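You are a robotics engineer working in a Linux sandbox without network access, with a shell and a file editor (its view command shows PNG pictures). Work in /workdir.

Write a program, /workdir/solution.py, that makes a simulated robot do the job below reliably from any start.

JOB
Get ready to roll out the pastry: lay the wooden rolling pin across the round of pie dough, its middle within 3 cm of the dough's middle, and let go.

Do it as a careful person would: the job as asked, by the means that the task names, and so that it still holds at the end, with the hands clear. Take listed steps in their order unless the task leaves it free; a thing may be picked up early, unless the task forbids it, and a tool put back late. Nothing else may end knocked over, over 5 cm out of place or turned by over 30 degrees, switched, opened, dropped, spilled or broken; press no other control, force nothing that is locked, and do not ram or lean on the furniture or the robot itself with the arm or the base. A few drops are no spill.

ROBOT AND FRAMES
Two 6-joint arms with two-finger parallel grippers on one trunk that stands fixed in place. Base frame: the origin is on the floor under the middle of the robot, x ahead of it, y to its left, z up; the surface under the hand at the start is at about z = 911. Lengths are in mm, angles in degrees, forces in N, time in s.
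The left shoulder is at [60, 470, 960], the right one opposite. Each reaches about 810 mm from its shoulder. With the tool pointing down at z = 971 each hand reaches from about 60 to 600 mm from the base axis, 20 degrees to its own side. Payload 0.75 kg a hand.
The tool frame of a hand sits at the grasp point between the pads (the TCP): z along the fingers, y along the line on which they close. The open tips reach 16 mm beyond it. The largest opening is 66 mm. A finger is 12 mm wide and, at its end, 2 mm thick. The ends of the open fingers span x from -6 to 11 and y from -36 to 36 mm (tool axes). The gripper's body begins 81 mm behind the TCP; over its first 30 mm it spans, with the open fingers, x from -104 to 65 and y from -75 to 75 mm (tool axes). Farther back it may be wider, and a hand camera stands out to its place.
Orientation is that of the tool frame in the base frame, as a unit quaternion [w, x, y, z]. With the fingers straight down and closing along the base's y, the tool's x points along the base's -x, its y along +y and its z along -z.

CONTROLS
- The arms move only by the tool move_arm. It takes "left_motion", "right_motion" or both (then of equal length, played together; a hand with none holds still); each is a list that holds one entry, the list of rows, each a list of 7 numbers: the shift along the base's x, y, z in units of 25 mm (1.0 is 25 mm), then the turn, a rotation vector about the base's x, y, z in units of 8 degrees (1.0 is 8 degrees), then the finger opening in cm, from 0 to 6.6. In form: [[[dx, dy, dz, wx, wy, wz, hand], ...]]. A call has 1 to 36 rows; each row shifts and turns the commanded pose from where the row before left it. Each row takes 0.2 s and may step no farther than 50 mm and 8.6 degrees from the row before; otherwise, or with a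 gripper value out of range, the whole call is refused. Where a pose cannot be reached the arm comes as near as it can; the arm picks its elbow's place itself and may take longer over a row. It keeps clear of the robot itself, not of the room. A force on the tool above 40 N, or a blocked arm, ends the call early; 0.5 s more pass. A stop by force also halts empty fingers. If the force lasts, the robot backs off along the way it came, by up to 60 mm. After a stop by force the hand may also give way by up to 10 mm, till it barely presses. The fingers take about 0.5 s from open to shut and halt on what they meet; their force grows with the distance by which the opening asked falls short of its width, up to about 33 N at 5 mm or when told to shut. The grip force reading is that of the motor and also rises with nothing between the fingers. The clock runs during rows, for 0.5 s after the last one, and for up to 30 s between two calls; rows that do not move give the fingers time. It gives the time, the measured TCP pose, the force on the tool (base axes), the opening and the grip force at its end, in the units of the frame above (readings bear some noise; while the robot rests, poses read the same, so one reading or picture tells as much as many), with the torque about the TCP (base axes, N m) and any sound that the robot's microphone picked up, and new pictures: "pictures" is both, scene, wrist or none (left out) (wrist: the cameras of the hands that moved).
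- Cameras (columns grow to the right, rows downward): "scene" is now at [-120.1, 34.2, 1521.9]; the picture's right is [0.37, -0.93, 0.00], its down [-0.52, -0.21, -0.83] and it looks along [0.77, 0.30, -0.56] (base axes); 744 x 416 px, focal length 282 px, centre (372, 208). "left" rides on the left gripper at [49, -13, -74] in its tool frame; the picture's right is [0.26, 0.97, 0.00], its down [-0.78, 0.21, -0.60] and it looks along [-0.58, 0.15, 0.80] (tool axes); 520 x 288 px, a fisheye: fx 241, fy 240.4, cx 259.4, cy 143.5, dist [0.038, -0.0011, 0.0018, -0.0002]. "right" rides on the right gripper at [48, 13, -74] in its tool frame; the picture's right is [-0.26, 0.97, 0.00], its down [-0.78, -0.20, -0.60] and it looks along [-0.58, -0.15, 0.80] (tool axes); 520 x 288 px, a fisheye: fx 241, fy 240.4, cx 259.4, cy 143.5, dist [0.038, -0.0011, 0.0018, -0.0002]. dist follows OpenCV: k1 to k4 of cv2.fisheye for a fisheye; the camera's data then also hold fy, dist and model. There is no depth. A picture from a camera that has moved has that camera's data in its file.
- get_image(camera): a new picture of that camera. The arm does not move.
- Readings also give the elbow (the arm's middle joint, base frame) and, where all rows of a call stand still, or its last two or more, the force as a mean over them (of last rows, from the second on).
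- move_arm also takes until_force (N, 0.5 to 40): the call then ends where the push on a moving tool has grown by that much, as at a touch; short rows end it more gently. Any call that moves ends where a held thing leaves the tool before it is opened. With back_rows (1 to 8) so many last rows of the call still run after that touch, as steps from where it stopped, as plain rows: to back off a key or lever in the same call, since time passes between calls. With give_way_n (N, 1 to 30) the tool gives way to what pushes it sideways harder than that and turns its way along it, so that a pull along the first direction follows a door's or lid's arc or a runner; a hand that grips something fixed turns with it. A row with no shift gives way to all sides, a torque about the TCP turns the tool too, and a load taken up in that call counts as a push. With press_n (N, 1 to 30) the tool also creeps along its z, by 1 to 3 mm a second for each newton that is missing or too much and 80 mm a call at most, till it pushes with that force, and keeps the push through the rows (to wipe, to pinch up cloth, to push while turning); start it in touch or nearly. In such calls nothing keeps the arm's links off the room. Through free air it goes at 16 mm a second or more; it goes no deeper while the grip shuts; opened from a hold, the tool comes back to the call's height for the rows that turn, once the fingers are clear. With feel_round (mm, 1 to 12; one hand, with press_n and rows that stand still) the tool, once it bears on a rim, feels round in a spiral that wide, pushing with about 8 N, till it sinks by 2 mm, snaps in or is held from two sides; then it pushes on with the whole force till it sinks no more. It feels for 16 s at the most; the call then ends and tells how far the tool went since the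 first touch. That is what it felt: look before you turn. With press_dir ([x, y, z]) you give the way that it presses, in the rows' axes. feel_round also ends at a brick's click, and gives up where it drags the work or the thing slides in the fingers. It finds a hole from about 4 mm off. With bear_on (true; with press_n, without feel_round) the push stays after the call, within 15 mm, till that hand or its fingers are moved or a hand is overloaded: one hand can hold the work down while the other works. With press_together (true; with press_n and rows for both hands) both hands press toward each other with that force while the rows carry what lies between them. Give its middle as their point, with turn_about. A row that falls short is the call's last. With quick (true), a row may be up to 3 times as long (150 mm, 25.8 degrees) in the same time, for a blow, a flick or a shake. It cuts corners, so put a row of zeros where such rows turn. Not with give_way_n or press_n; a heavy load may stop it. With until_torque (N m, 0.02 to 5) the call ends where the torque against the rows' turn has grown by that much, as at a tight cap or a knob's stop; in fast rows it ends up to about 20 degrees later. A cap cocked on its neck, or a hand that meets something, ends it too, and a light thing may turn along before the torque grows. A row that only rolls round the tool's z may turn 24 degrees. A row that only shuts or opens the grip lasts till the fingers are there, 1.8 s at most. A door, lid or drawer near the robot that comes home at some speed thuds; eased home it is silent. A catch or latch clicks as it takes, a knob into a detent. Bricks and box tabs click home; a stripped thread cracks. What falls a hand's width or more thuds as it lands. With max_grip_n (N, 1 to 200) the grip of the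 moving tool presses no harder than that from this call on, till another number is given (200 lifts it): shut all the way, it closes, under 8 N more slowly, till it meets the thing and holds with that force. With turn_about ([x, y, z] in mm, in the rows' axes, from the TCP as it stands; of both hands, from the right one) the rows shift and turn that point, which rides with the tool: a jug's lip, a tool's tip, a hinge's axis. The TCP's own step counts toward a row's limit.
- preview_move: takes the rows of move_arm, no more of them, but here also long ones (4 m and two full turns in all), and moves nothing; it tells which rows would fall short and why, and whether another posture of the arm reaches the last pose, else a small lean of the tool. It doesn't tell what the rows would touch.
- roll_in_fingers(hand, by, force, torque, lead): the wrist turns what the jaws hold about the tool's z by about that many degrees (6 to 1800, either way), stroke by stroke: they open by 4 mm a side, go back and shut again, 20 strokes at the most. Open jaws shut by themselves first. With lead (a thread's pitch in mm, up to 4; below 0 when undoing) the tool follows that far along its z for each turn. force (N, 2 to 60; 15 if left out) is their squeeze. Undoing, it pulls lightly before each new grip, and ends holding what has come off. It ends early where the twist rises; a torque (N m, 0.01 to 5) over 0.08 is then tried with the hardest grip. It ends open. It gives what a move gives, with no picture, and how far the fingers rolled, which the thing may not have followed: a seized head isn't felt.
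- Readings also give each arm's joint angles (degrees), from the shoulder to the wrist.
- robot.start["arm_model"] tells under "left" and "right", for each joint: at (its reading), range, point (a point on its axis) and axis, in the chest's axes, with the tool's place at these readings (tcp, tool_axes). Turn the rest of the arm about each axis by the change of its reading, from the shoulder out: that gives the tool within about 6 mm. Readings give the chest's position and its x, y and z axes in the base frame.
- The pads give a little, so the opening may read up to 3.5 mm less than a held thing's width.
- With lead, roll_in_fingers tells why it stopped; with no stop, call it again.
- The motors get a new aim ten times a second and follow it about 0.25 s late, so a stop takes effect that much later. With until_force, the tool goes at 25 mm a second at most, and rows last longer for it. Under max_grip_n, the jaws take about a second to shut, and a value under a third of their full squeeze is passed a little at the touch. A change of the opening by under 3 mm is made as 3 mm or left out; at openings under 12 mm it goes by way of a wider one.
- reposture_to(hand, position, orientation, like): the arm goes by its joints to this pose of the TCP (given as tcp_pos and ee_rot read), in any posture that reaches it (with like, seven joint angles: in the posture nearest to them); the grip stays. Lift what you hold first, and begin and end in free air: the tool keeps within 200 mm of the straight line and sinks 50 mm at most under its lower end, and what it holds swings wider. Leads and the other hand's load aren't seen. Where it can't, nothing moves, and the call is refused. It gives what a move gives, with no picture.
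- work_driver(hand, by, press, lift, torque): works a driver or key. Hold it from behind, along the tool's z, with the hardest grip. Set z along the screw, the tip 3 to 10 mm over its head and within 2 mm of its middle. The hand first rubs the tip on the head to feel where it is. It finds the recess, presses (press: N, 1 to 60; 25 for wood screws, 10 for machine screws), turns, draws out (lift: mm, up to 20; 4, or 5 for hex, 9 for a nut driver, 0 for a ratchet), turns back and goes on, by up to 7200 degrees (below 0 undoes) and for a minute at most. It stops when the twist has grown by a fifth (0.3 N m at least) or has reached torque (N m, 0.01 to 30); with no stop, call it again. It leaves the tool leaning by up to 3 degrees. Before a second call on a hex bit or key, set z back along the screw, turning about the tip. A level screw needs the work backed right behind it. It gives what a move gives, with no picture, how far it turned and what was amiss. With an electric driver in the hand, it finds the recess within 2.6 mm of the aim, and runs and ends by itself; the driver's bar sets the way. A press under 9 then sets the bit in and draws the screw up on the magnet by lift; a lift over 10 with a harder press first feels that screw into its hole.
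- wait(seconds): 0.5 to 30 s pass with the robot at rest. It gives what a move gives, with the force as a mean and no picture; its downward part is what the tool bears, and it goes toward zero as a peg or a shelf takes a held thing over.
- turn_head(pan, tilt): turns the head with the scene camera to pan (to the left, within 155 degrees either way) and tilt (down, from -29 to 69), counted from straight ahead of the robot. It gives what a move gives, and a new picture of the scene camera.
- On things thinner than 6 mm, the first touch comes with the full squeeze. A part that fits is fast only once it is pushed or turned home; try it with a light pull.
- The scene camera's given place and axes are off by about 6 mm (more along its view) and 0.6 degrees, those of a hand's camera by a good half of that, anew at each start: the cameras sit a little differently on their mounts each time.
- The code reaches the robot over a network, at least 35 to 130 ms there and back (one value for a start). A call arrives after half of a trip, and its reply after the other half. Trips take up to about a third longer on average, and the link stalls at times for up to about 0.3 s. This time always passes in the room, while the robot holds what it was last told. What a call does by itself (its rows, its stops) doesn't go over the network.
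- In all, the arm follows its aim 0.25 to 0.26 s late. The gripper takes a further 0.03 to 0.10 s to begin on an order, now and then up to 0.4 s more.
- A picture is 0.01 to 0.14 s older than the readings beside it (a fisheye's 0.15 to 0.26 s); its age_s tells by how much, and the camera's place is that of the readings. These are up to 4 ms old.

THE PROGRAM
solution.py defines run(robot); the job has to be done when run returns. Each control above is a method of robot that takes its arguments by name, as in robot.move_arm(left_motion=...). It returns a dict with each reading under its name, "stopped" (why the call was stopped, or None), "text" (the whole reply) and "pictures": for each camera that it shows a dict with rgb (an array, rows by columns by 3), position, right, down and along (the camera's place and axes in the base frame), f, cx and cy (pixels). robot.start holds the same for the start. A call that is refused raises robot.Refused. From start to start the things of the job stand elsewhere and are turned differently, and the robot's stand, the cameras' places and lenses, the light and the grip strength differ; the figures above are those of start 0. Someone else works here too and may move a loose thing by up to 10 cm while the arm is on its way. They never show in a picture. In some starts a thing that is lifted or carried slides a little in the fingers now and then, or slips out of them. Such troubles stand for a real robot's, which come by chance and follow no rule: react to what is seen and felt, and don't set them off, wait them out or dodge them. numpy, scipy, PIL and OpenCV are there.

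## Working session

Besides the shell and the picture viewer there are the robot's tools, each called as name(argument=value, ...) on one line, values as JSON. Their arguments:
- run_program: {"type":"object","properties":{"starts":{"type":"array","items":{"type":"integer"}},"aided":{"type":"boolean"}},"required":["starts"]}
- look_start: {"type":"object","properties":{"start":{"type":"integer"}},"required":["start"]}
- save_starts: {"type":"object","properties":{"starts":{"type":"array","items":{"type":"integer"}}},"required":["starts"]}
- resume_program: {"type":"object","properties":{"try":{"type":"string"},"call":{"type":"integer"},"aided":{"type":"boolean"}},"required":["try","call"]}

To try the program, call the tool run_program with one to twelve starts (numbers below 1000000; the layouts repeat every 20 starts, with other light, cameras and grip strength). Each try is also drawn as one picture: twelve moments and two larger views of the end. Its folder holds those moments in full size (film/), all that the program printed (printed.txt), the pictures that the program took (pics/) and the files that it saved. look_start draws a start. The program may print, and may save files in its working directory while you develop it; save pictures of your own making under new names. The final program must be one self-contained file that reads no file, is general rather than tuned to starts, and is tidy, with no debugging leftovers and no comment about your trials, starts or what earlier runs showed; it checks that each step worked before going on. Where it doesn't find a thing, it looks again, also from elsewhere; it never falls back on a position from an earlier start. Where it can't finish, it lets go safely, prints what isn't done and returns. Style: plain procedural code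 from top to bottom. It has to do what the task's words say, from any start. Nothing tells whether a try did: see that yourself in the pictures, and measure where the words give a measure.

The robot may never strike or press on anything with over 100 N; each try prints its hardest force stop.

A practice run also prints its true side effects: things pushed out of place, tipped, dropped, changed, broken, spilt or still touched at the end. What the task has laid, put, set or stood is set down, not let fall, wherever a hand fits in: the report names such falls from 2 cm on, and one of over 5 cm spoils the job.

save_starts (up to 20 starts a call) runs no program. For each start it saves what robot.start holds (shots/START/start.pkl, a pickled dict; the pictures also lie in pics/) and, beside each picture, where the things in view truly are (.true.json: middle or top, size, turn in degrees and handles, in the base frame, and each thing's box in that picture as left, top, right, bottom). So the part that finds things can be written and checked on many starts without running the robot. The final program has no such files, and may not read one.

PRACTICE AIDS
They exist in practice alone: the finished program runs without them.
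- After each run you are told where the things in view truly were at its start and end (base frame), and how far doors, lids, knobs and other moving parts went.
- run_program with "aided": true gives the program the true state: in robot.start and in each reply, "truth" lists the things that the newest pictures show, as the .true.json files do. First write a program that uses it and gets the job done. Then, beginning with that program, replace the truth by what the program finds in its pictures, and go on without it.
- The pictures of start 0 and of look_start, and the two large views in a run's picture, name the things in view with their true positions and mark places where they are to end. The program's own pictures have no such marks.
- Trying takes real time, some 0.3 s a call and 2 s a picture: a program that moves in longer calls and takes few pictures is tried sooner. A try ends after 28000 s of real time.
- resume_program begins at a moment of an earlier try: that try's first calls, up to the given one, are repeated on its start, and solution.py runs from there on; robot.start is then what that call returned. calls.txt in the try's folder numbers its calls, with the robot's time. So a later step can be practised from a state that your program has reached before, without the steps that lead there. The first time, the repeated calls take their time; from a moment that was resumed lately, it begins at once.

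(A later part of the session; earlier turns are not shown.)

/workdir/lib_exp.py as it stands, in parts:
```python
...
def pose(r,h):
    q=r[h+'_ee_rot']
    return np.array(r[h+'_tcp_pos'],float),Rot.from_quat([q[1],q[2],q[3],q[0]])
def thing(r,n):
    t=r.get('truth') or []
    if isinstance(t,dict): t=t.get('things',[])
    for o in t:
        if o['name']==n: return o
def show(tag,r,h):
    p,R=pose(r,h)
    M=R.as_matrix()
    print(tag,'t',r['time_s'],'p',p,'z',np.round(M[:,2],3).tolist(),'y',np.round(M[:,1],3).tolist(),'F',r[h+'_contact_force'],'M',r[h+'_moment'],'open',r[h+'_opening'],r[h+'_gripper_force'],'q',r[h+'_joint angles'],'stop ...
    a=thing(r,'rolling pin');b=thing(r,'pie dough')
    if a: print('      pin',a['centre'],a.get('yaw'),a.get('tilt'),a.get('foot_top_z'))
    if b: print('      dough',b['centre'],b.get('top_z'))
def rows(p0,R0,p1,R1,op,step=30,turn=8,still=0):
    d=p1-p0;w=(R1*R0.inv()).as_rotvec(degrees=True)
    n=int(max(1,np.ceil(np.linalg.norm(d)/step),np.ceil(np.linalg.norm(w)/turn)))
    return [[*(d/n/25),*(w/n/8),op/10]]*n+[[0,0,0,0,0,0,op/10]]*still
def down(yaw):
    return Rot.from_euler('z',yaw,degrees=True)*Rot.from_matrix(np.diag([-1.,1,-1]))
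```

View /workdir/runs/002_start17/film.png

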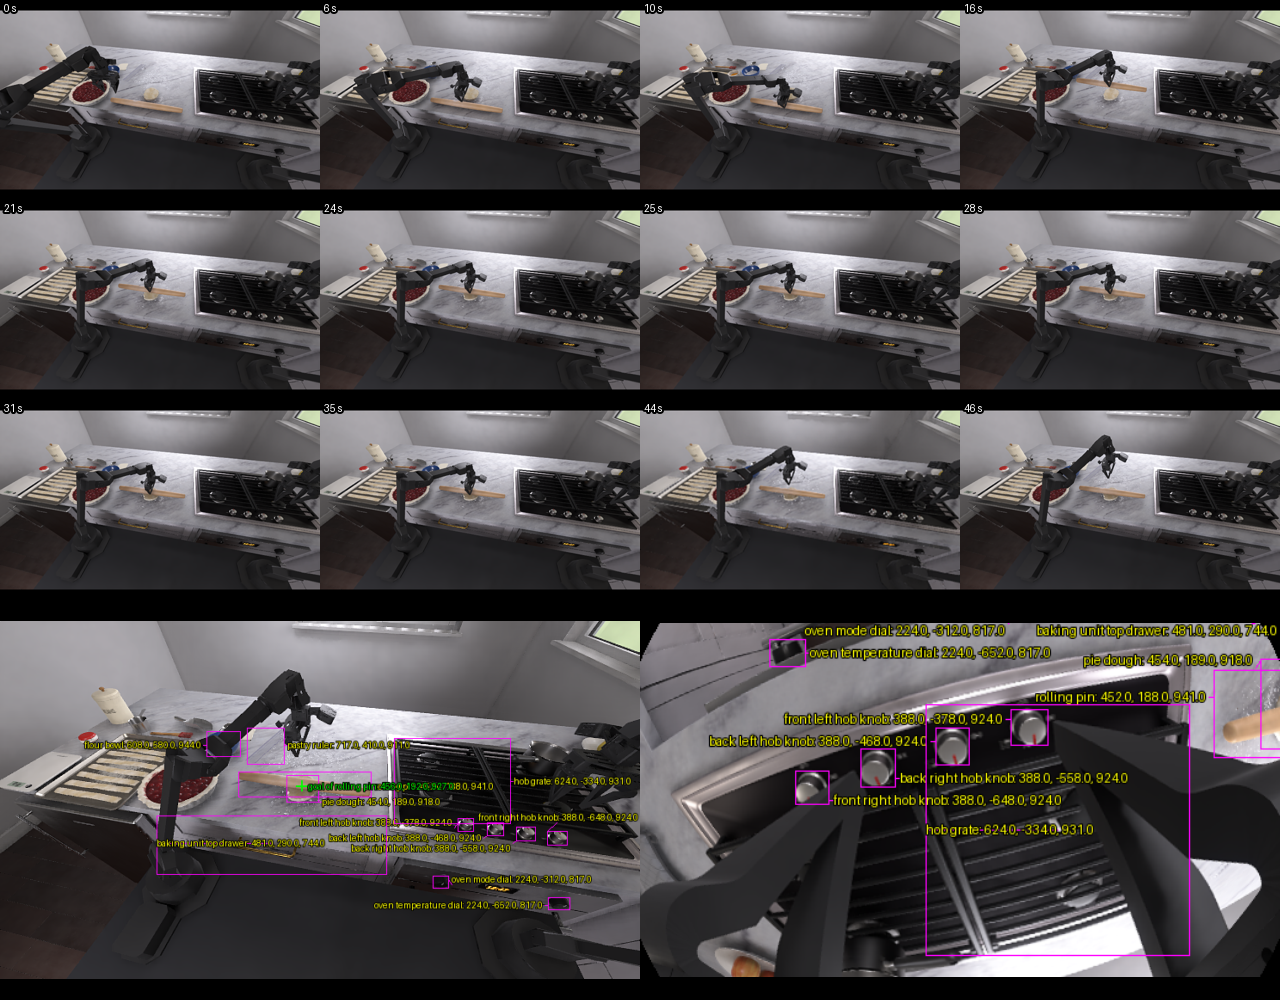

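```bash
cd /workdir; cat lib_exp.py > solution.py; cat >> solution.py <<'E'
SH={'left':np.array([60,470,960.]),'right':np.array([60,-470,960.])}
def tool(psi,al,be):
    return Rot.from_euler('z',psi,degrees=True)*Rot.from_euler('x',be,degrees=True)*Rot.from_euler('y',-al,degrees=True)*down(0)
def reach(h,p,R): return np.linalg.norm(p-200*R.as_matrix()[:,2]-SH[h])
def run(robot):
    r=robot.start;h='right'
    show('start',r,h)
    pin=np.array(thing(r,'rolling pin')['centre']);dough=np.array(thing(r,'pie dough')['centre'])
    S={'c':pose(r,h)}
    pr,Rr=pose(r,'left')
    robot.move_arm(left_motion=[[[float(v) for v in x] for x in rows(pr,Rr,np.array([300,470,1158.]),Rr,66,45)]])
    robot.turn_head(pan=3,tilt=45)
    def go(tag,p,R,op,pic='both',**k):
        kk={a:k.pop(a) for a in('step','turn','still') if a in k}
        m=[[float(v) for v in x] for x in rows(*S['c'],np.array(p,float),R,op,**kk)]
        r=robot.move_arm(**{h+'_motion':[m]},pictures=pic,**k)
        S['c']=(np.array(p,float),R)
        print('cmd',np.array(p),np.round(R.as_matrix()[:,2],3).tolist(),'reach %.0f'%reach(h,np.array(p),R));show(tag,r,h)
        return r
    R=tool(90,30,0);z=R.as_matrix()[:,2]
    go('above',pin-z*5+[0,0,100],R,66,still=2)
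    go('above2',pin-z*5+[0,0,45],R,66,still=2)
    r=go('down',pin-z*5,R,66,step=10,still=2)
    r=go('shut',pin-z*5,R,0,still=4)
    go('lift',pin+[0,0,65],R,0,step=10,still=3)
    R=tool(76,30,-42);z=R.as_matrix()[:,2]
    tg=np.array([*dough[:2],0])-z*5
    go('over',tg+[0,0,990],R,0,step=15,still=3)
    for zz in (980,975,970,965,960,955,950,945):
        r=go('low',tg+[0,0,zz],R,0,step=5,still=3)
        if thing(r,'rolling pin')['centre'][2]<946: break
    for op in (44,48,55):
        go('open',tg+[0,0,zz],R,op,step=5,still=3)
    go('up',tg+[0,0,zz]-z*15,R,55,step=5,still=3)
    go('up',tg+[0,0,zz]-z*60,R,55,step=10,still=3)
    robot.wait(seconds=5)
    go('up',tg+[0,0,zz]-z*150,R,55,step=20,still=3)
E
cat > sheet.py <<'E'
import sys,glob
from PIL import Image,ImageDraw
def sheet(files,out,cols=3,crop=None,scale=1):
    ims=[]
    for f in files:
        im=Image.open(f).convert('RGB')
        if crop: im=im.crop(crop)
        im=im.resize((int(im.width*scale),int(im.height*scale)),Image.LANCZOS)
        ImageDraw.Draw(im).text((2,2),f[-34:],fill=(0,255,0));ims.append(im)
    w=max(i.width for i in ims);h=max(i.height for i in ims)
    W=Image.new('RGB',(w*cols,h*((len(ims)+cols-1)//cols)))
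    for i,im in enumerate(ims): W.paste(im,(i%cols*w,i//cols*h))
    W.save(out)
E
ls runs/002_start17/pics | head -20
```

```text
000_left.json
000_left.png
000_right.json
000_right.png
000_scene.json
000_scene.png
002_left.json
002_left.png
002_scene.json
002_scene.png
003_left.json
003_left.png
003_scene.json
003_scene.png
004_left.json
004_left.png
004_scene.json
004_scene.png
005_left.json
005_left.png
```

run_program(starts=[14], aided=true)

```text
start 14: the program ran to its end; ended at 37 s after 16 calls; force stops 1, the hardest at 40 N; side effects: none; picture: runs/003_start14/film.png
truly, at the start (base frame, mm): rolling pin middle [398.0, -40.0, 931.0], turned -90.0 degrees; pie dough middle [674.0, -56.0, 918.0]; cherry pie middle [485.0, 387.0, 939.0], turned -90.0 degrees; white pie dish middle [485.0, 387.0, 932.0], turned -90.0 degrees; baking unit top drawer middle [531.0, 90.0, 744.0], slid to 0.0 (shut 0.0, open 420.0)
truly, at the end (base frame, mm): rolling pin middle [664.0, -55.0, 943.0], turned -103.0 degrees; pie dough middle [672.0, -56.0, 918.0]; cherry pie middle [485.0, 387.0, 939.0], turned -90.0 degrees; white pie dish middle [485.0, 387.0, 932.0], turned -90.0 degrees; pastry strip middle [386.0, 714.0, 916.0]; baking unit top drawer middle [531.0, 90.0, 744.0], slid to 0.0 (shut 0.0, open 420.0); pastry strip middle [433.0, 713.0, 916.0]; pastry strip middle [478.0, 717.0, 916.0]; pastry strip middle [526.0, 714.0, 916.0]; pastry ruler middle [839.0, 177.0, 911.0], turned 165.0 degrees; baking sheet middle [550.0, 715.0, 919.0], turned 0.0 degrees; pastry strip middle [574.0, 710.0, 916.0]; hob grate middle [673.0, -534.0, 931.0], turned -90.0 degrees
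truly, parts that move: baking unit top drawer slides from 0 (shut) to 420 (open) mm: 0 at the start, 0 to 0 on the way, 0 at the end
95] y [-0.768, 0.148, -0.624] F [26.2, 19.5, 2.1] M [-0.22, 0.44, -0.02] open 40.8 19.5 q [35.8, 60.2, 0.0, 23.1, -6.7, 51.2, -51.0] stop None
      pin [669.0, -54.0, 944.0] -103.0 44 [909.0, 980.0]
      dough [674.0, -56.0, 918.0] 927.0
cmd [670.6 -57.7 983.2] [0.683, 0.345, -0.644] reach 605
open t 22.0 p [663.8 -58.1 954.3] z [0.636, 0.341, -0.692] y [-0.764, 0.15, -0.628] F [18.1, 13.4, -0.1] M [-0.07, 0.28, 0.04] open 43.8 0.0 q [35.8, 60.1, 0.0, 23.2, -7.4, 51.0, -50.5] stop None
      pin [669.0, -55.0, 944.0] -102.0 42 [911.0, 978.0]
      dough [674.0, -56.0, 918.0] 927.0
cmd [670.6 -57.7 983.2] [0.683, 0.345, -0.644] reach 605
open t 23.6 p [662.8 -58.4 953.1] z [0.636, 0.341, -0.692] y [-0.764, 0.15, -0.628] F [4.0, 3.1, -3.6] M [-0.04, -0.11, 0.05] open 47.7 0.0 q [35.8, 59.4, 0.0, 24.8, -7.2, 50.1, -50.6] stop None
      pin [668.0, -55.0, 944.0] -103.0 43 [912.0, 976.0]
      dough [674.0, -56.0, 918.0] 927.0
cmd [670.6 -57.7 983.2] [0.683, 0.345, -0.644] reach 605
open t 25.2 p [663.3 -59.2 959. ] z [0.639, 0.341, -0.69] y [-0.762, 0.152, -0.63] F [-9.7, -8.2, -6.2] M [0.23, -0.36, -0.01] open 54.6 0.0 q [35.8, 59.3, 0.0, 24.1, -7.2, 50.7, -50.6] stop None
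      pin [667.0, -55.0, 944.0] -103.0 45 [912.0, 975.0]
      dough [673.0, -56.0, 918.0] 927.0
cmd [660.3 -62.9 992.9] [0.683, 0.345, -0.644] reach 596
up t 27.1 p [654.9 -65.4 960.1] z [0.63, 0.335, -0.701] y [-0.769, 0.144, -0.622] F [-19.5, -14.7, -5.1] M [0.22, -0.31, 0.05] open 54.6 0.0 q [35.8, 54.3, 0.0, 33.1, -7.6, 47.6, -50.1] stop stopped in row 7 (right hand): the force on the tool passed its limit at 40 N (the readings are from after the stop); the commanded pose is now the measured one
      pin [666.0, -55.0, 943.0] -103.0 47 [913.0, 974.0]
      dough [673.0, -56.0, 918.0] 927.0
cmd [ 629.6  -78.4 1021.8] [0.683, 0.345, -0.644] reach 573
up t 29.3 p [626.6 -81.2 969.1] z [0.614, 0.32, -0.722] y [-0.784, 0.134, -0.607] F [24.5, 17.8, 0.7] M [-0.1, 0.26, -0.03] open 54.6 0.0 q [36.2, 43.9, 0.0, 50.3, -8.8, 42.7, -48.6] stop None
      pin [664.0, -55.0, 943.0] -103.0 49 [913.0, 972.0]
      dough [672.0, -56.0, 918.0] 927.0
cmd [ 568.1 -109.5 1079.8] [0.683, 0.345, -0.644] reach 534
up t 37.1 p [ 568.8 -110.1 1035.5] z [0.619, 0.326, -0.714] y [-0.779, 0.139, -0.612] F [19.8, 14.3, 2.1] M [0.08, -0.01, 0.03] open 54.6 0.1 q [37.5, 26.3, 0.0, 68.4, -10.4, 41.8, -46.3] stop None
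      pin [664.0, -55.0, 943.0] -103.0 49 [913.0, 972.0]
      dough [672.0, -56.0, 918.0] 927.0
```

```bash
cd /workdir; head -c 3300 runs/003_start14/printed.txt; python3 -c "
from sheet import *
a='runs/002_start17/pics/';b='runs/003_start14/pics/'
sheet([a+'00%d_left.png'%i for i in (3,4,5,6,7)]+[a+'013_left.png']+[b+'00%d_right.png'%i for i in (3,4,5,6,7,8)],'pics/z.png',3)
sheet([b+'%03d_scene.png'%i for i in (4,6,7,8,12,16)],'pics/z2.png',3,(250,80,500,260),2)
"
```

```text
start t 0.0 p [ 301.1 -187.5 1139.8] z [-0.006, -0.008, -1.0] y [-0.0, 1.0, -0.008] F [0.6, 0.2, 0.1] M [-0.01, 0.01, 0.0] open 66.0 0.1 q [49.5, 5.1, 0.0, 68.2, 0.0, 107.3, 49.5] stop None
      pin [398.0, -40.0, 931.0] -90.0 0 [910.0, 951.0]
      dough [674.0, -56.0, 918.0] 927.0
cmd [ 398.   -42.5 1035.3] [0.0, 0.5, -0.866] reach 532
above t 6.8 p [ 393.9  -45.3 1033.5] z [-0.024, 0.492, -0.87] y [-1.0, -0.005, 0.025] F [-12.9, -11.0, -3.1] M [-0.4, 0.25, 0.17] open 66.0 0.0 q [44.0, 22.7, 0.0, 68.6, 23.2, 69.9, -50.4] stop None
      pin [398.0, -40.0, 931.0] -90.0 0 [910.0, 951.0]
      dough [674.0, -56.0, 918.0] 927.0
cmd [398.  -42.5 980.3] [0.0, 0.5, -0.866] reach 509
above2 t 8.2 p [396.  -43.4 983.7] z [-0.016, 0.501, -0.865] y [-1.0, -0.007, 0.014] F [1.6, 2.5, 5.8] M [-0.35, 0.27, 0.18] open 66.0 0.1 q [43.9, 23.8, 0.0, 76.6, 25.2, 60.8, -55.1] stop None
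      pin [398.0, -40.0, 931.0] -90.0 0 [910.0, 951.0]
      dough [674.0, -56.0, 918.0] 927.0
cmd [398.  -42.5 935.3] [0.0, 0.5, -0.866] reach 494
down t 10.2 p [395.4 -42.9 938.9] z [-0.022, 0.501, -0.865] y [-1.0, -0.011, 0.019] F [1.6, 2.2, 5.9] M [-0.28, 0.28, 0.19] open 66.0 0.0 q [43.9, 26.1, 0.0, 81.6, 27.5, 54.5, -59.1] stop None
      pin [398.0, -40.0, 931.0] -90.0 0 [910.0, 951.0]
      dough [674.0, -56.0, 918.0] 927.0
cmd [398.  -42.5 935.3] [0.0, 0.5, -0.866] reach 494
shut t 12.0 p [396.3 -43.5 938. ] z [-0.019, 0.506, -0.862] y [-1.0, -0.009, 0.017] F [8.1, 6.1, 11.6] M [-0.38, 0.36, 0.32] open 40.8 19.8 q [43.7, 26.1, 0.0, 82.0, 27.8, 54.1, -59.4] stop None
      pin [396.0, -40.0, 931.0] -90.0 5 [908.0, 953.0]
      dough [674.0, -56.0, 918.0] 927.0
cmd [398. -40. 996.] [0.0, 0.5, -0.866] reach 517
lift t 14.6 p [396.7 -44.2 971. ] z [-0.048, 0.469, -0.882] y [-0.999, -0.007, 0.051] F [-3.9, -3.7, -12.6] M [0.29, -0.23, -0.16] open 40.8 19.9 q [43.8, 26.0, 0.0, 74.8, 24.7, 63.2, -54.1] stop None
      pin [397.0, -41.0, 963.0] -90.0 3 [935.0, 992.0]
      dough [674.0, -56.0, 918.0] 927.0
cmd [670.6 -57.7 993.2] [0.683, 0.345, -0.644] reach 607
over t 19.0 p [660.9 -57.6 969.3] z [0.627, 0.345, -0.699] y [-0.771, 0.149, -0.619] F [-13.7, -9.9, -4.5] M [0.32, -0.23, 0.03] open 40.8 19.6 q [35.9, 62.1, 0.0, 16.0, -6.2, 56.6, -51.6] stop None
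      pin [665.0, -56.0, 959.0] -103.0 44 [922.0, 995.0]
      dough [674.0, -56.0, 918.0] 927.0
cmd [670.6 -57.7 983.2] [0.683, 0.345, -0.644] reach 605
low t 20.6 p [662.5 -56.9 953.1] z [0.631, 0.345, -0.695] y [-0.768, 0.148, -0.624] F [26.2, 19.5, 2.1] M [-0.22, 0.44, -0.02] open 40.8 19.5 q [35.8, 60.2, 0.0, 23.1, -6.7, 51.2, -51.0] stop None
      pin [669.0, -54.0, 944.0] -103.0 44 [909.0, 980.0]
      dough [674.0, -56.0, 918.0] 927.0
cmd [670.6 -57.7 983.2] [0.683, 0.345, -0.644] reach 605
open t 22.0 p [663.8 -58.1 954.3] z [0.636, 0.341, -0.692] y [-0.764, 0.15, -0.628] F [18.1, 13.4, -0.1] M [-0.07, 0.28, 0.04] open 43.8 0.0 q [35.8, 60.1, 0.0, 23.2, -7.4, 51.0, -50.5] stop None
      pin [669.0, -55.0, 944.0] -102.0 42 [911.0, 978.0]
      dough [674.0, -56.0, 918.0] 927.0
cmd [670.6 -57.7 983.2] [0.683, 0.345, -0.644] reach 605
open t 23.6 p [662.8 -58.4 953.1] z [0.636, 0.341, -0.692] y [-0.764, 0.15, -0.628] F [4.0, 3.1, -3.6] M [-0.04, -0.11, 0.05] open 47.7 0.0 q [35.8, 59.4, 0.0, 24.8, -7.2, 50.1, -50.Traceback (most recent call last):
  File "<string>", line 5, in <module>
    sheet([b+'%03d_scene.png'%i for i in (4,6,7,8,12,16)],'pics/z2.png',3,(250,80,500,260),2)
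    ~~~~~^^^^^^^^^^^^^^^^^^^^^^^^^^^^^^^^^^^^^^^^^^^^^^^^^^^^^^^^^^^^^^^^^^^^^^^^^^^^^^^^^^^^
  File "/workdir/sheet.py", line 6, in sheet
    im=Image.open(f).convert('RGB')
       ~~~~~~~~~~^^^
    fp = builtins.open(filename, "rb")
FileNotFoundError: [Errno 2] No such file or directory: 'runs/003_start14/pics/016_scene.png'
```

View /workdir/pics/z.png

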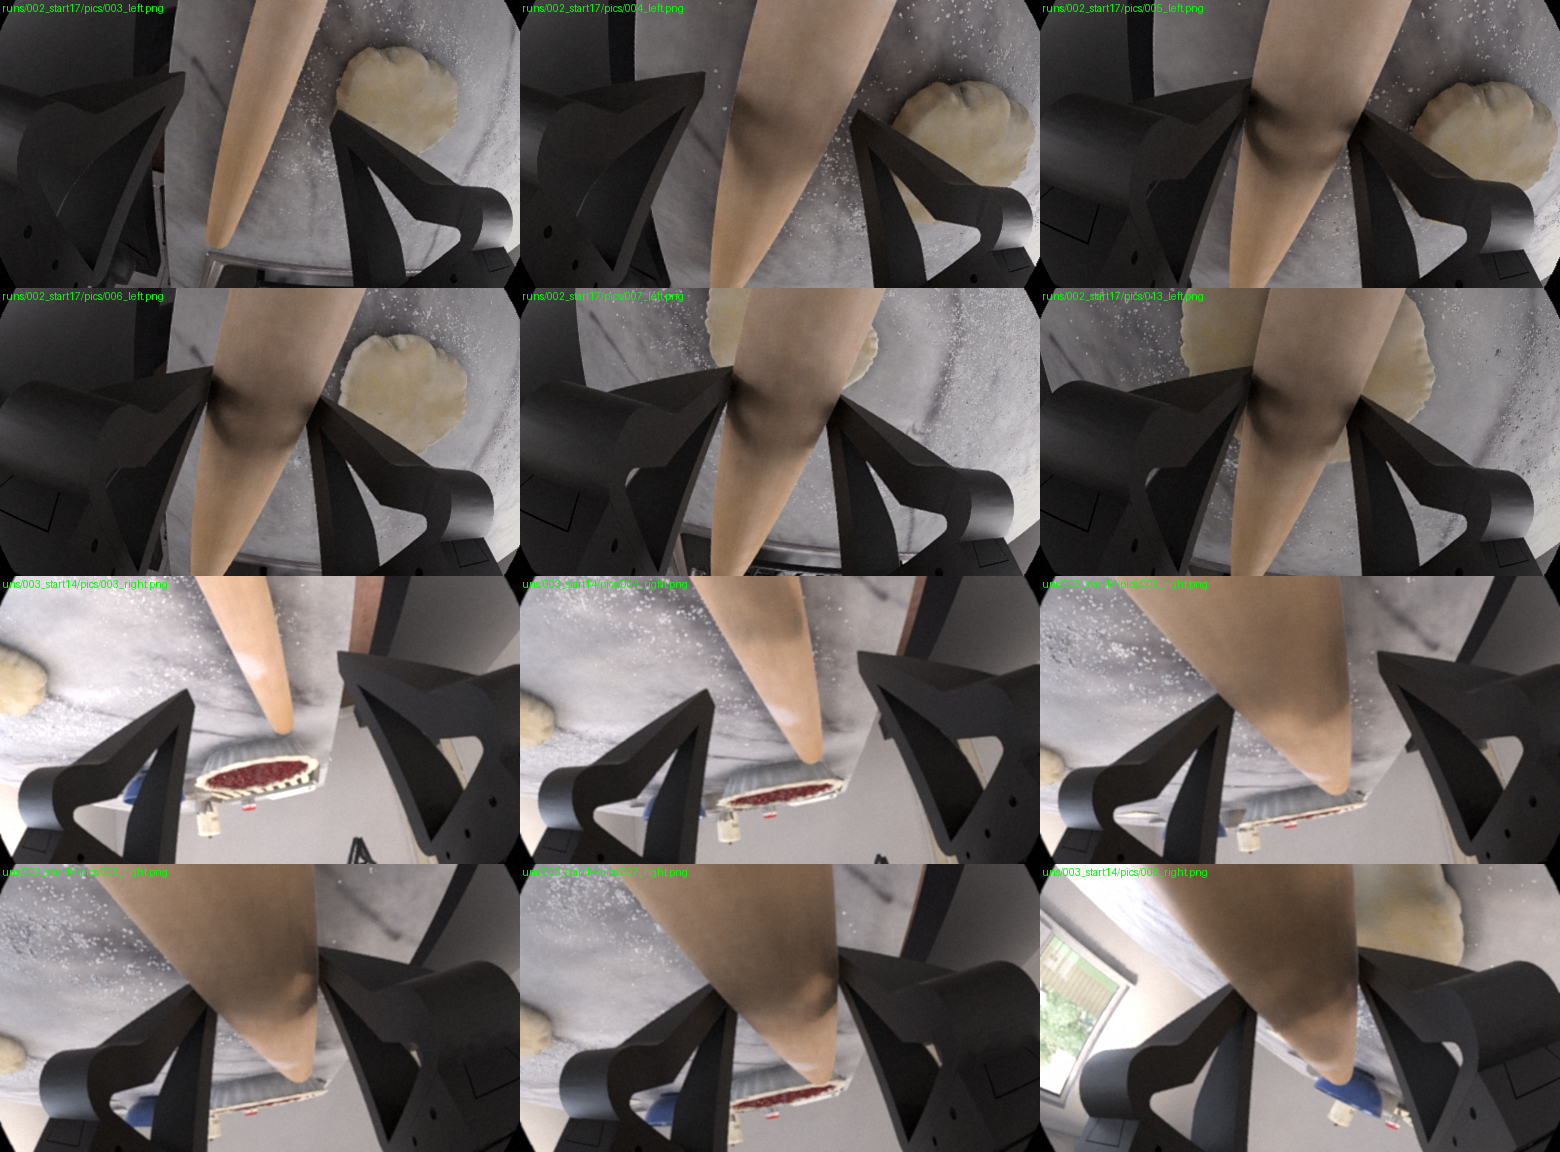

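View /workdir/pics/z2.png

```text
The path /workdir/pics/z2.png does not exist. Please provide a valid path.
```

```bash
cd /workdir; cat >> lib_exp.py <<'E'
SH={'left':np.array([60,470,960.]),'right':np.array([60,-470,960.])}
def tool(psi,al,be):
    return Rot.from_euler('z',psi,degrees=True)*Rot.from_euler('x',be,degrees=True)*Rot.from_euler('y',-al,degrees=True)*down(0)
def reach(h,p,R): return np.linalg.norm(p-200*R.as_matrix()[:,2]-SH[h])
CMD={};OFF={}
def go(robot,tag,T,op,pic='scene',step=20,still=1,**k):
    n=1;D={}
    for h,(p,R) in T.items():
        o=OFF.setdefault(h,np.zeros(6))
        p=p+o[:3];R=Rot.from_rotvec(o[3:],degrees=True)*R
        d=p-CMD[h][0];w=(R*CMD[h][1].inv()).as_rotvec(degrees=True)
        D[h]=(d,w);CMD[h]=(p,R)
        n=int(max(n,np.ceil(np.linalg.norm(d)/step),np.ceil(np.linalg.norm(w)/min(8,step/3))))
    m={h+'_motion':[[[float(v) for v in (*(d/n/25),*(w/n/8),op/10)]]*n+[[0,0,0,0,0,0,op/10]]*still] for h,(d,w) in D.items()}
    r=robot.move_arm(**m,pictures=pic,**k)
    for h,(p,R) in T.items():
        pm,Rm=pose(r,h)
        print(tag,h,'err',pm-p,(Rm*R.inv()).as_rotvec(degrees=True),'off',OFF[h],'reach %.0f'%reach(h,pm,Rm),'p',pm,'F',r[h+'_contact_force'],'M',r[h+'_moment'],r[h+'_opening'],r[h+'_gripper_force'],r['stopped'])
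        if r['stopped']: CMD[h]=(pm,Rm)
    a=thing(r,'rolling pin');b=thing(r,'pie dough')
    if a: print('      pin',a['centre'],a.get('yaw'),a.get('tilt'),a.get('foot_top_z'),'dough',b and b['centre'])
    return r
def servo(robot,tag,T,op,n=2,**k):
    r=go(robot,tag,T,op,**k)
    for i in range(n):
        for h,(p,R) in T.items():
            pm,Rm=pose(r,h)
            OFF[h]+=0.8*np.r_[p-pm,(R*Rm.inv()).as_rotvec(degrees=True)]
        r=go(robot,tag+'+',T,op,**k)
    return r
E
cat lib_exp.py > solution.py; cat >> solution.py <<'E'
def run(robot):
    r=robot.start
    for h in SH: CMD[h]=pose(r,h)
    pin=np.array(thing(r,'rolling pin')['centre']);dough=np.array(thing(r,'pie dough')['centre'])
    two=dough[0]>672
    go(robot,'park',{'left':(np.array([300,470,1158.]),down(0)),'right':(np.array([300,-470,1158.]),down(0))},66,step=45)
    robot.turn_head(pan=3,tilt=45)
    G={'left':(190,1,20),'right':(-190,0,15)} if two else {'right':(-40,0,25)}
    def T(c,psi,be,back=4,up=0):
        out={}
        for h,(s,flip,al) in G.items():
            R=tool(psi+180*flip,al,-be if flip else be)
            out[h]=(np.array(c,float)+s*np.array([np.cos(np.radians(psi)),np.sin(np.radians(psi)),0])-back*R.as_matrix()[:,2]+[0,0,up],R)
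        return out
    go(robot,'above',T(pin,90,0,up=120),66,step=40)
    servo(robot,'above2',T(pin,90,0,up=45),66,n=1,pic='both')
    servo(robot,'down',T(pin,90,0),66,n=1,step=10,pic='both')
    go(robot,'shut',T(pin,90,0),0,still=4,pic='both')
    servo(robot,'lift',T(pin,90,0,up=45),0,step=10)
    psi,be=(84,-33) if two else (72,-40)
    for f in(.33,.66,1):
        c=pin*(1-f)+f*dough;c[2]=976
        servo(robot,'carry',T(c,90+(psi-90)*f,be*f),0,n=1,step=12)
    for zz in range(972,915,-4):
        c[2]=zz
        r=go(robot,'low',T(c,psi,be),0,step=5,still=2)
        if thing(r,'rolling pin')['centre'][2]<944: break
    for op in (46,55):
        go(robot,'open',T(c,psi,be),op,still=3,pic='both')
    go(robot,'up',T(c,psi,be,back=20,up=10),55,step=5)
    go(robot,'up',T(c,psi,be,back=60,up=30),55,step=10)
    robot.wait(seconds=5)
    go(robot,'up',T(c,psi,be,back=150,up=30),55,step=20)
E
```

```text
(no output)
```

run_program(starts=[14,1], aided=true)

```text
start 14: the program ran to its end; ended at 56 s after 33 calls; force stops 0; side effects: none; picture: runs/004_start14/film.png
truly, at the start (base frame, mm): rolling pin middle [398.0, -40.0, 931.0], turned -90.0 degrees; pie dough middle [674.0, -56.0, 918.0]; cherry pie middle [485.0, 387.0, 939.0], turned -90.0 degrees; white pie dish middle [485.0, 387.0, 932.0], turned -90.0 degrees; baking unit top drawer middle [531.0, 90.0, 744.0], slid to 0.0 (shut 0.0, open 420.0)
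truly, at the end (base frame, mm): rolling pin middle [655.0, -53.0, 943.0], turned -93.0 degrees; pie dough middle [673.0, -56.0, 918.0]; flour bowl middle [730.0, 347.0, 944.0], turned -90.0 degrees; cherry pie middle [485.0, 387.0, 939.0], turned -90.0 degrees; white pie dish middle [485.0, 387.0, 932.0], turned -90.0 degrees; pastry ruler middle [839.0, 177.0, 911.0], turned 165.0 degrees; hob grate middle [673.0, -534.0, 931.0], turned -90.0 degrees; baking unit top drawer middle [531.0, 90.0, 744.0], slid to 0.0 (shut 0.0, open 420.0); egg wash ramekin middle [690.0, 492.0, 933.0], turned -90.0 degrees; plastic dough scraper middle [899.0, 336.0, 912.0], turned 10.0 degrees; front left hob knob middle [438.0, -578.0, 924.0], turned to 0.0 degrees (shut 0.0, open 180.0); spoon middle [870.0, 452.0, 919.0], turned -12.0 degrees; back left hob knob middle [438.0, -668.0, 924.0], turned to 0.0 degrees (shut 0.0, open 180.0)
truly, parts that move: baking unit top drawer slides from 0 (shut) to 420 (open) mm: 0 at the start, 0 to 0 on the way, 0 at the end; front left hob knob turns from 0 (shut) to 180 (open) degrees: 0 at the start, 0 to 0 on the way, 0 at the end; back left hob knob turns from 0 (shut) to 180 (open) degrees: 0 at the start, 0 to 0 on the way, 0 at the end; oven mode dial turns from 0 (shut) to 270 (open) degrees: 0 at the start, 0 to 0 on the way, 0 at the end; back right hob knob turns from 0 (shut) to 180 (open) degrees: 0 at the start, 0 to 0 on the way, 0 at the end; baking unit middle drawer slides from 0 (shut) to 420 (open) mm: 0 at the start, 0 to 0 on the way, 0 at the end
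8.7 142.2 942.4] F [14.0, -3.5, 7.8] M [0.26, 0.34, 0.29] 33.3 20.0 None
low right err [-7.4  1.3 11.1] [ 0.7 -0.1  0. ] off [20.7  2.5  7.8  0.4 -4.6 -1.4] reach 530 p [ 644.5 -244.5  950.3] F [3.8, 0.2, 7.6] M [-0.11, 0.35, -0.03] 35.4 19.8 None
      pin [656.0, -53.0, 942.0] -93.0 30 [909.0, 976.0] dough [674.0, -56.0, 918.0]
open left err [-22.    6.9   6.1] [-0.   1.6  0.7] off [22.5 -8.4  7.2 -0.7 -5.1 -0.7] reach 594 p [670.  141.4 945.3] F [9.5, -2.0, 5.1] M [0.1, -0.4, 0.06] 44.7 0.2 None
open right err [-7.5  1.3 11.2] [ 0.6 -0.   0.1] off [20.7  2.5  7.8  0.4 -4.6 -1.4] reach 531 p [ 644.4 -244.5  950.4] F [-6.0, -2.6, -1.4] M [0.14, -0.25, -0.06] 46.2 0.1 None
      pin [656.0, -53.0, 943.0] -93.0 31 [909.0, 977.0] dough [674.0, -56.0, 918.0]
open left err [-21.5   6.8   8.4] [-0.2  1.3  0.8] off [22.5 -8.4  7.2 -0.7 -5.1 -0.7] reach 594 p [670.5 141.3 947.6] F [12.2, -2.0, 6.0] M [0.13, 0.08, -0.09] 52.5 0.1 None
open right err [-7.5  1.3 11.2] [ 0.6 -0.   0.1] off [20.7  2.5  7.8  0.4 -4.6 -1.4] reach 531 p [ 644.4 -244.5  950.4] F [-6.1, -2.1, -2.2] M [0.16, -0.27, -0.02] 55.2 0.0 None
      pin [656.0, -53.0, 943.0] -93.0 31 [909.0, 977.0] dough [674.0, -56.0, 918.0]
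up left err [-24.8   1.6 -14.5] [0.3 3.5 0.4] off [22.5 -8.4  7.2 -0.7 -5.1 -0.7] reach 591 p [659.6 142.4 947.3] F [16.0, -6.7, -0.3] M [-0.06, -0.45, 0.14] 53.7 0.0 None
up right err [ -6.1   2.2 -18. ] [0.  2.1 0.1] off [20.7  2.5  7.8  0.4 -4.6 -1.4] reach 529 p [ 637.  -246.8  944.2] F [21.9, 8.1, -2.0] M [0.09, -0.39, 0.03] 55.2 0.0 None
      pin [656.0, -53.0, 943.0] -93.0 31 [909.0, 977.0] dough [674.0, -56.0, 918.0]
up left err [-26.2  -2.9 -21.2] [ 0.9  4.3 -0. ] off [22.5 -8.4  7.2 -0.7 -5.1 -0.7] reach 586 p [639.3 153.7 992.1] F [21.7, -11.5, 0.4] M [-0.09, -0.39, 0.07] 54.6 0.0 None
up right err [ -4.3   3.1 -16.4] [0.  2.1 0.1] off [20.7  2.5  7.8  0.4 -4.6 -1.4] reach 527 p [ 616.8 -254.   998.2] F [18.4, 5.6, -2.0] M [0.17, -0.35, 0.02] 55.2 0.1 None
      pin [655.0, -53.0, 943.0] -93.0 32 [909.0, 977.0] dough [673.0, -56.0, 918.0]
up left err [-21.7  -4.3 -15. ] [0.4 4.  0.1] off [22.5 -8.4  7.2 -0.7 -5.1 -0.7] reach 571 p [ 601.2  187.7 1069.2] F [27.5, -13.8, 7.7] M [-0.1, -0.37, 0.11] 54.6 0.0 None
up right err [ -0.6   4.8 -10.6] [ 0.2  1.6 -0. ] off [20.7  2.5  7.8  0.4 -4.6 -1.4] reach 519 p [ 571.  -270.5 1076.9] F [20.6, 7.2, 3.3] M [0.23, -0.36, 0.03] 55.2 0.0 None
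      pin [655.0, -53.0, 943.0] -93.0 32 [909.0, 977.0] dough [673.0, -56.0, 918.0]

start 1: the program ran to its end; ended at 56 s after 32 calls; force stops 0; side effects: none; picture: runs/004_start1/film.png
truly, at the start (base frame, mm): rolling pin middle [391.0, -6.0, 931.0], turned -90.0 degrees; pie dough middle [669.0, -50.0, 918.0]; baking unit top drawer middle [481.0, 140.0, 744.0], slid to 0.0 (shut 0.0, open 420.0)
truly, at the end (base frame, mm): rolling pin middle [676.0, -58.0, 942.0], turned -112.0 degrees; pie dough middle [668.0, -50.0, 918.0]; cherry pie middle [575.0, 470.0, 939.0], turned -90.0 degrees; white pie dish middle [575.0, 470.0, 932.0], turned -90.0 degrees; hob grate middle [623.0, -484.0, 931.0], turned -90.0 degrees; baking unit top drawer middle [481.0, 140.0, 744.0], slid to 0.0 (shut 0.0, open 420.0); pastry strip middle [476.0, 797.0, 916.0]
truly, parts that move: baking unit top drawer slides from 0 (shut) to 420 (open) mm: 0 at the start, 0 to 0 on the way, 0 at the end; front left hob knob turns from 0 (shut) to 180 (open) degrees: 0 at the start, 0 to 0 on the way, 0 at the end; back left hob knob turns from 0 (shut) to 180 (open) degrees: 0 at the start, 0 to 0 on the way, 0 at the end; back right hob knob turns from 0 (shut) to 180 (open) degrees: 0 at the start, 0 to 0 on the way, 0 at the end; oven mode dial turns from 0 (shut) to 270 (open) degrees: 0 at the start, 0 to 0 on the way, 0 at the end; front right hob knob turns from 0 (shut) to 180 (open) degrees: 0 at the start, 0 to 0 on the way, 0 at the end
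586 p [658.2 -89.8 961.3] F [11.6, 7.3, 3.4] M [0.03, 0.3, -0.31] 40.6 33.1 None
      pin [678.0, -58.0, 952.0] -114.0 43 [897.0, 1007.0] dough [669.0, -50.0, 918.0]
low right err [ 4.4 -0.9  2.5] [ 1.  -0.4 -0.9] off [ 6.3  1.7 14.6  1.2 -3.  -1. ] reach 585 p [658.3 -89.8 957.3] F [11.7, 9.8, 2.9] M [-0.05, 0.34, -0.24] 40.6 32.8 None
      pin [678.0, -57.0, 948.0] -113.0 43 [897.0, 1000.0] dough [669.0, -50.0, 918.0]
low right err [ 4.6 -0.7  3.5] [ 0.9 -0.5 -0.7] off [ 6.3  1.7 14.6  1.2 -3.  -1. ] reach 584 p [658.5 -89.6 954.3] F [14.2, 10.4, 3.8] M [-0.02, 0.35, -0.17] 40.6 32.9 None
      pin [678.0, -57.0, 946.0] -112.0 44 [897.0, 995.0] dough [669.0, -50.0, 918.0]
low right err [ 5.  -0.6  6.1] [ 0.8 -0.9 -0.6] off [ 6.3  1.7 14.6  1.2 -3.  -1. ] reach 583 p [658.9 -89.5 952.9] F [13.2, 9.4, 4.8] M [-0.11, 0.39, -0.16] 40.6 32.5 None
      pin [678.0, -57.0, 945.0] -112.0 44 [898.0, 991.0] dough [669.0, -50.0, 918.0]
low right err [ 5.7 -0.8  7.1] [ 0.9 -1.2 -0.6] off [ 6.3  1.7 14.6  1.2 -3.  -1. ] reach 582 p [659.6 -89.7 949.9] F [18.7, 13.8, 6.2] M [-0.01, 0.28, -0.17] 40.6 32.8 None
      pin [678.0, -57.0, 943.0] -111.0 44 [903.0, 982.0] dough [669.0, -50.0, 918.0]
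open right err [ 6.3 -1.6  7. ] [ 1.2 -1.2 -0.7] off [ 6.3  1.7 14.6  1.2 -3.  -1. ] reach 582 p [660.2 -90.5 949.8] F [-3.6, -2.9, -1.3] M [0.09, -0.24, 0.08] 45.4 0.1 None
      pin [678.0, -58.0, 943.0] -111.0 44 [909.0, 977.0] dough [669.0, -50.0, 918.0]
open right err [ 6.8 -2.6  6.9] [ 1.  -1.1 -0.9] off [ 6.3  1.7 14.6  1.2 -3.  -1. ] reach 582 p [660.7 -91.5 949.7] F [-3.2, -2.7, -1.7] M [0.09, -0.1, 0.05] 54.2 0.0 None
      pin [677.0, -58.0, 943.0] -111.0 45 [911.0, 975.0] dough [669.0, -49.0, 918.0]
up right err [  7.5  -1.7 -13.1] [-0.1  0.1 -0.6] off [ 6.3  1.7 14.6  1.2 -3.  -1. ] reach 577 p [650.4 -94.2 950.8] F [24.9, 17.8, -1.5] M [0.19, -0.34, 0.15] 54.4 0.0 None
      pin [676.0, -58.0, 942.0] -112.0 46 [912.0, 972.0] dough [668.0, -50.0, 918.0]
up right err [  8.4   1.4 -11.2] [-0.2  0.1 -0.3] off [ 6.3  1.7 14.6  1.2 -3.  -1. ] reach 567 p [ 624.  -100.  1000.5] F [23.1, 16.5, 0.9] M [0.22, -0.36, 0.16] 54.6 0.1 None
      pin [676.0, -58.0, 942.0] -112.0 46 [912.0, 972.0] dough [668.0, -50.0, 918.0]
up right err [10.8  3.2 -4.9] [ 0.  -0.1 -0.3] off [ 6.3  1.7 14.6  1.2 -3.  -1. ] reach 540 p [ 564.7 -118.1 1069.2] F [16.5, 12.9, 2.3] M [0.32, -0.25, 0.19] 54.6 0.1 None
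      pin [676.0, -58.0, 942.0] -112.0 46 [912.0, 972.0] dough [668.0, -50.0, 918.0]
```

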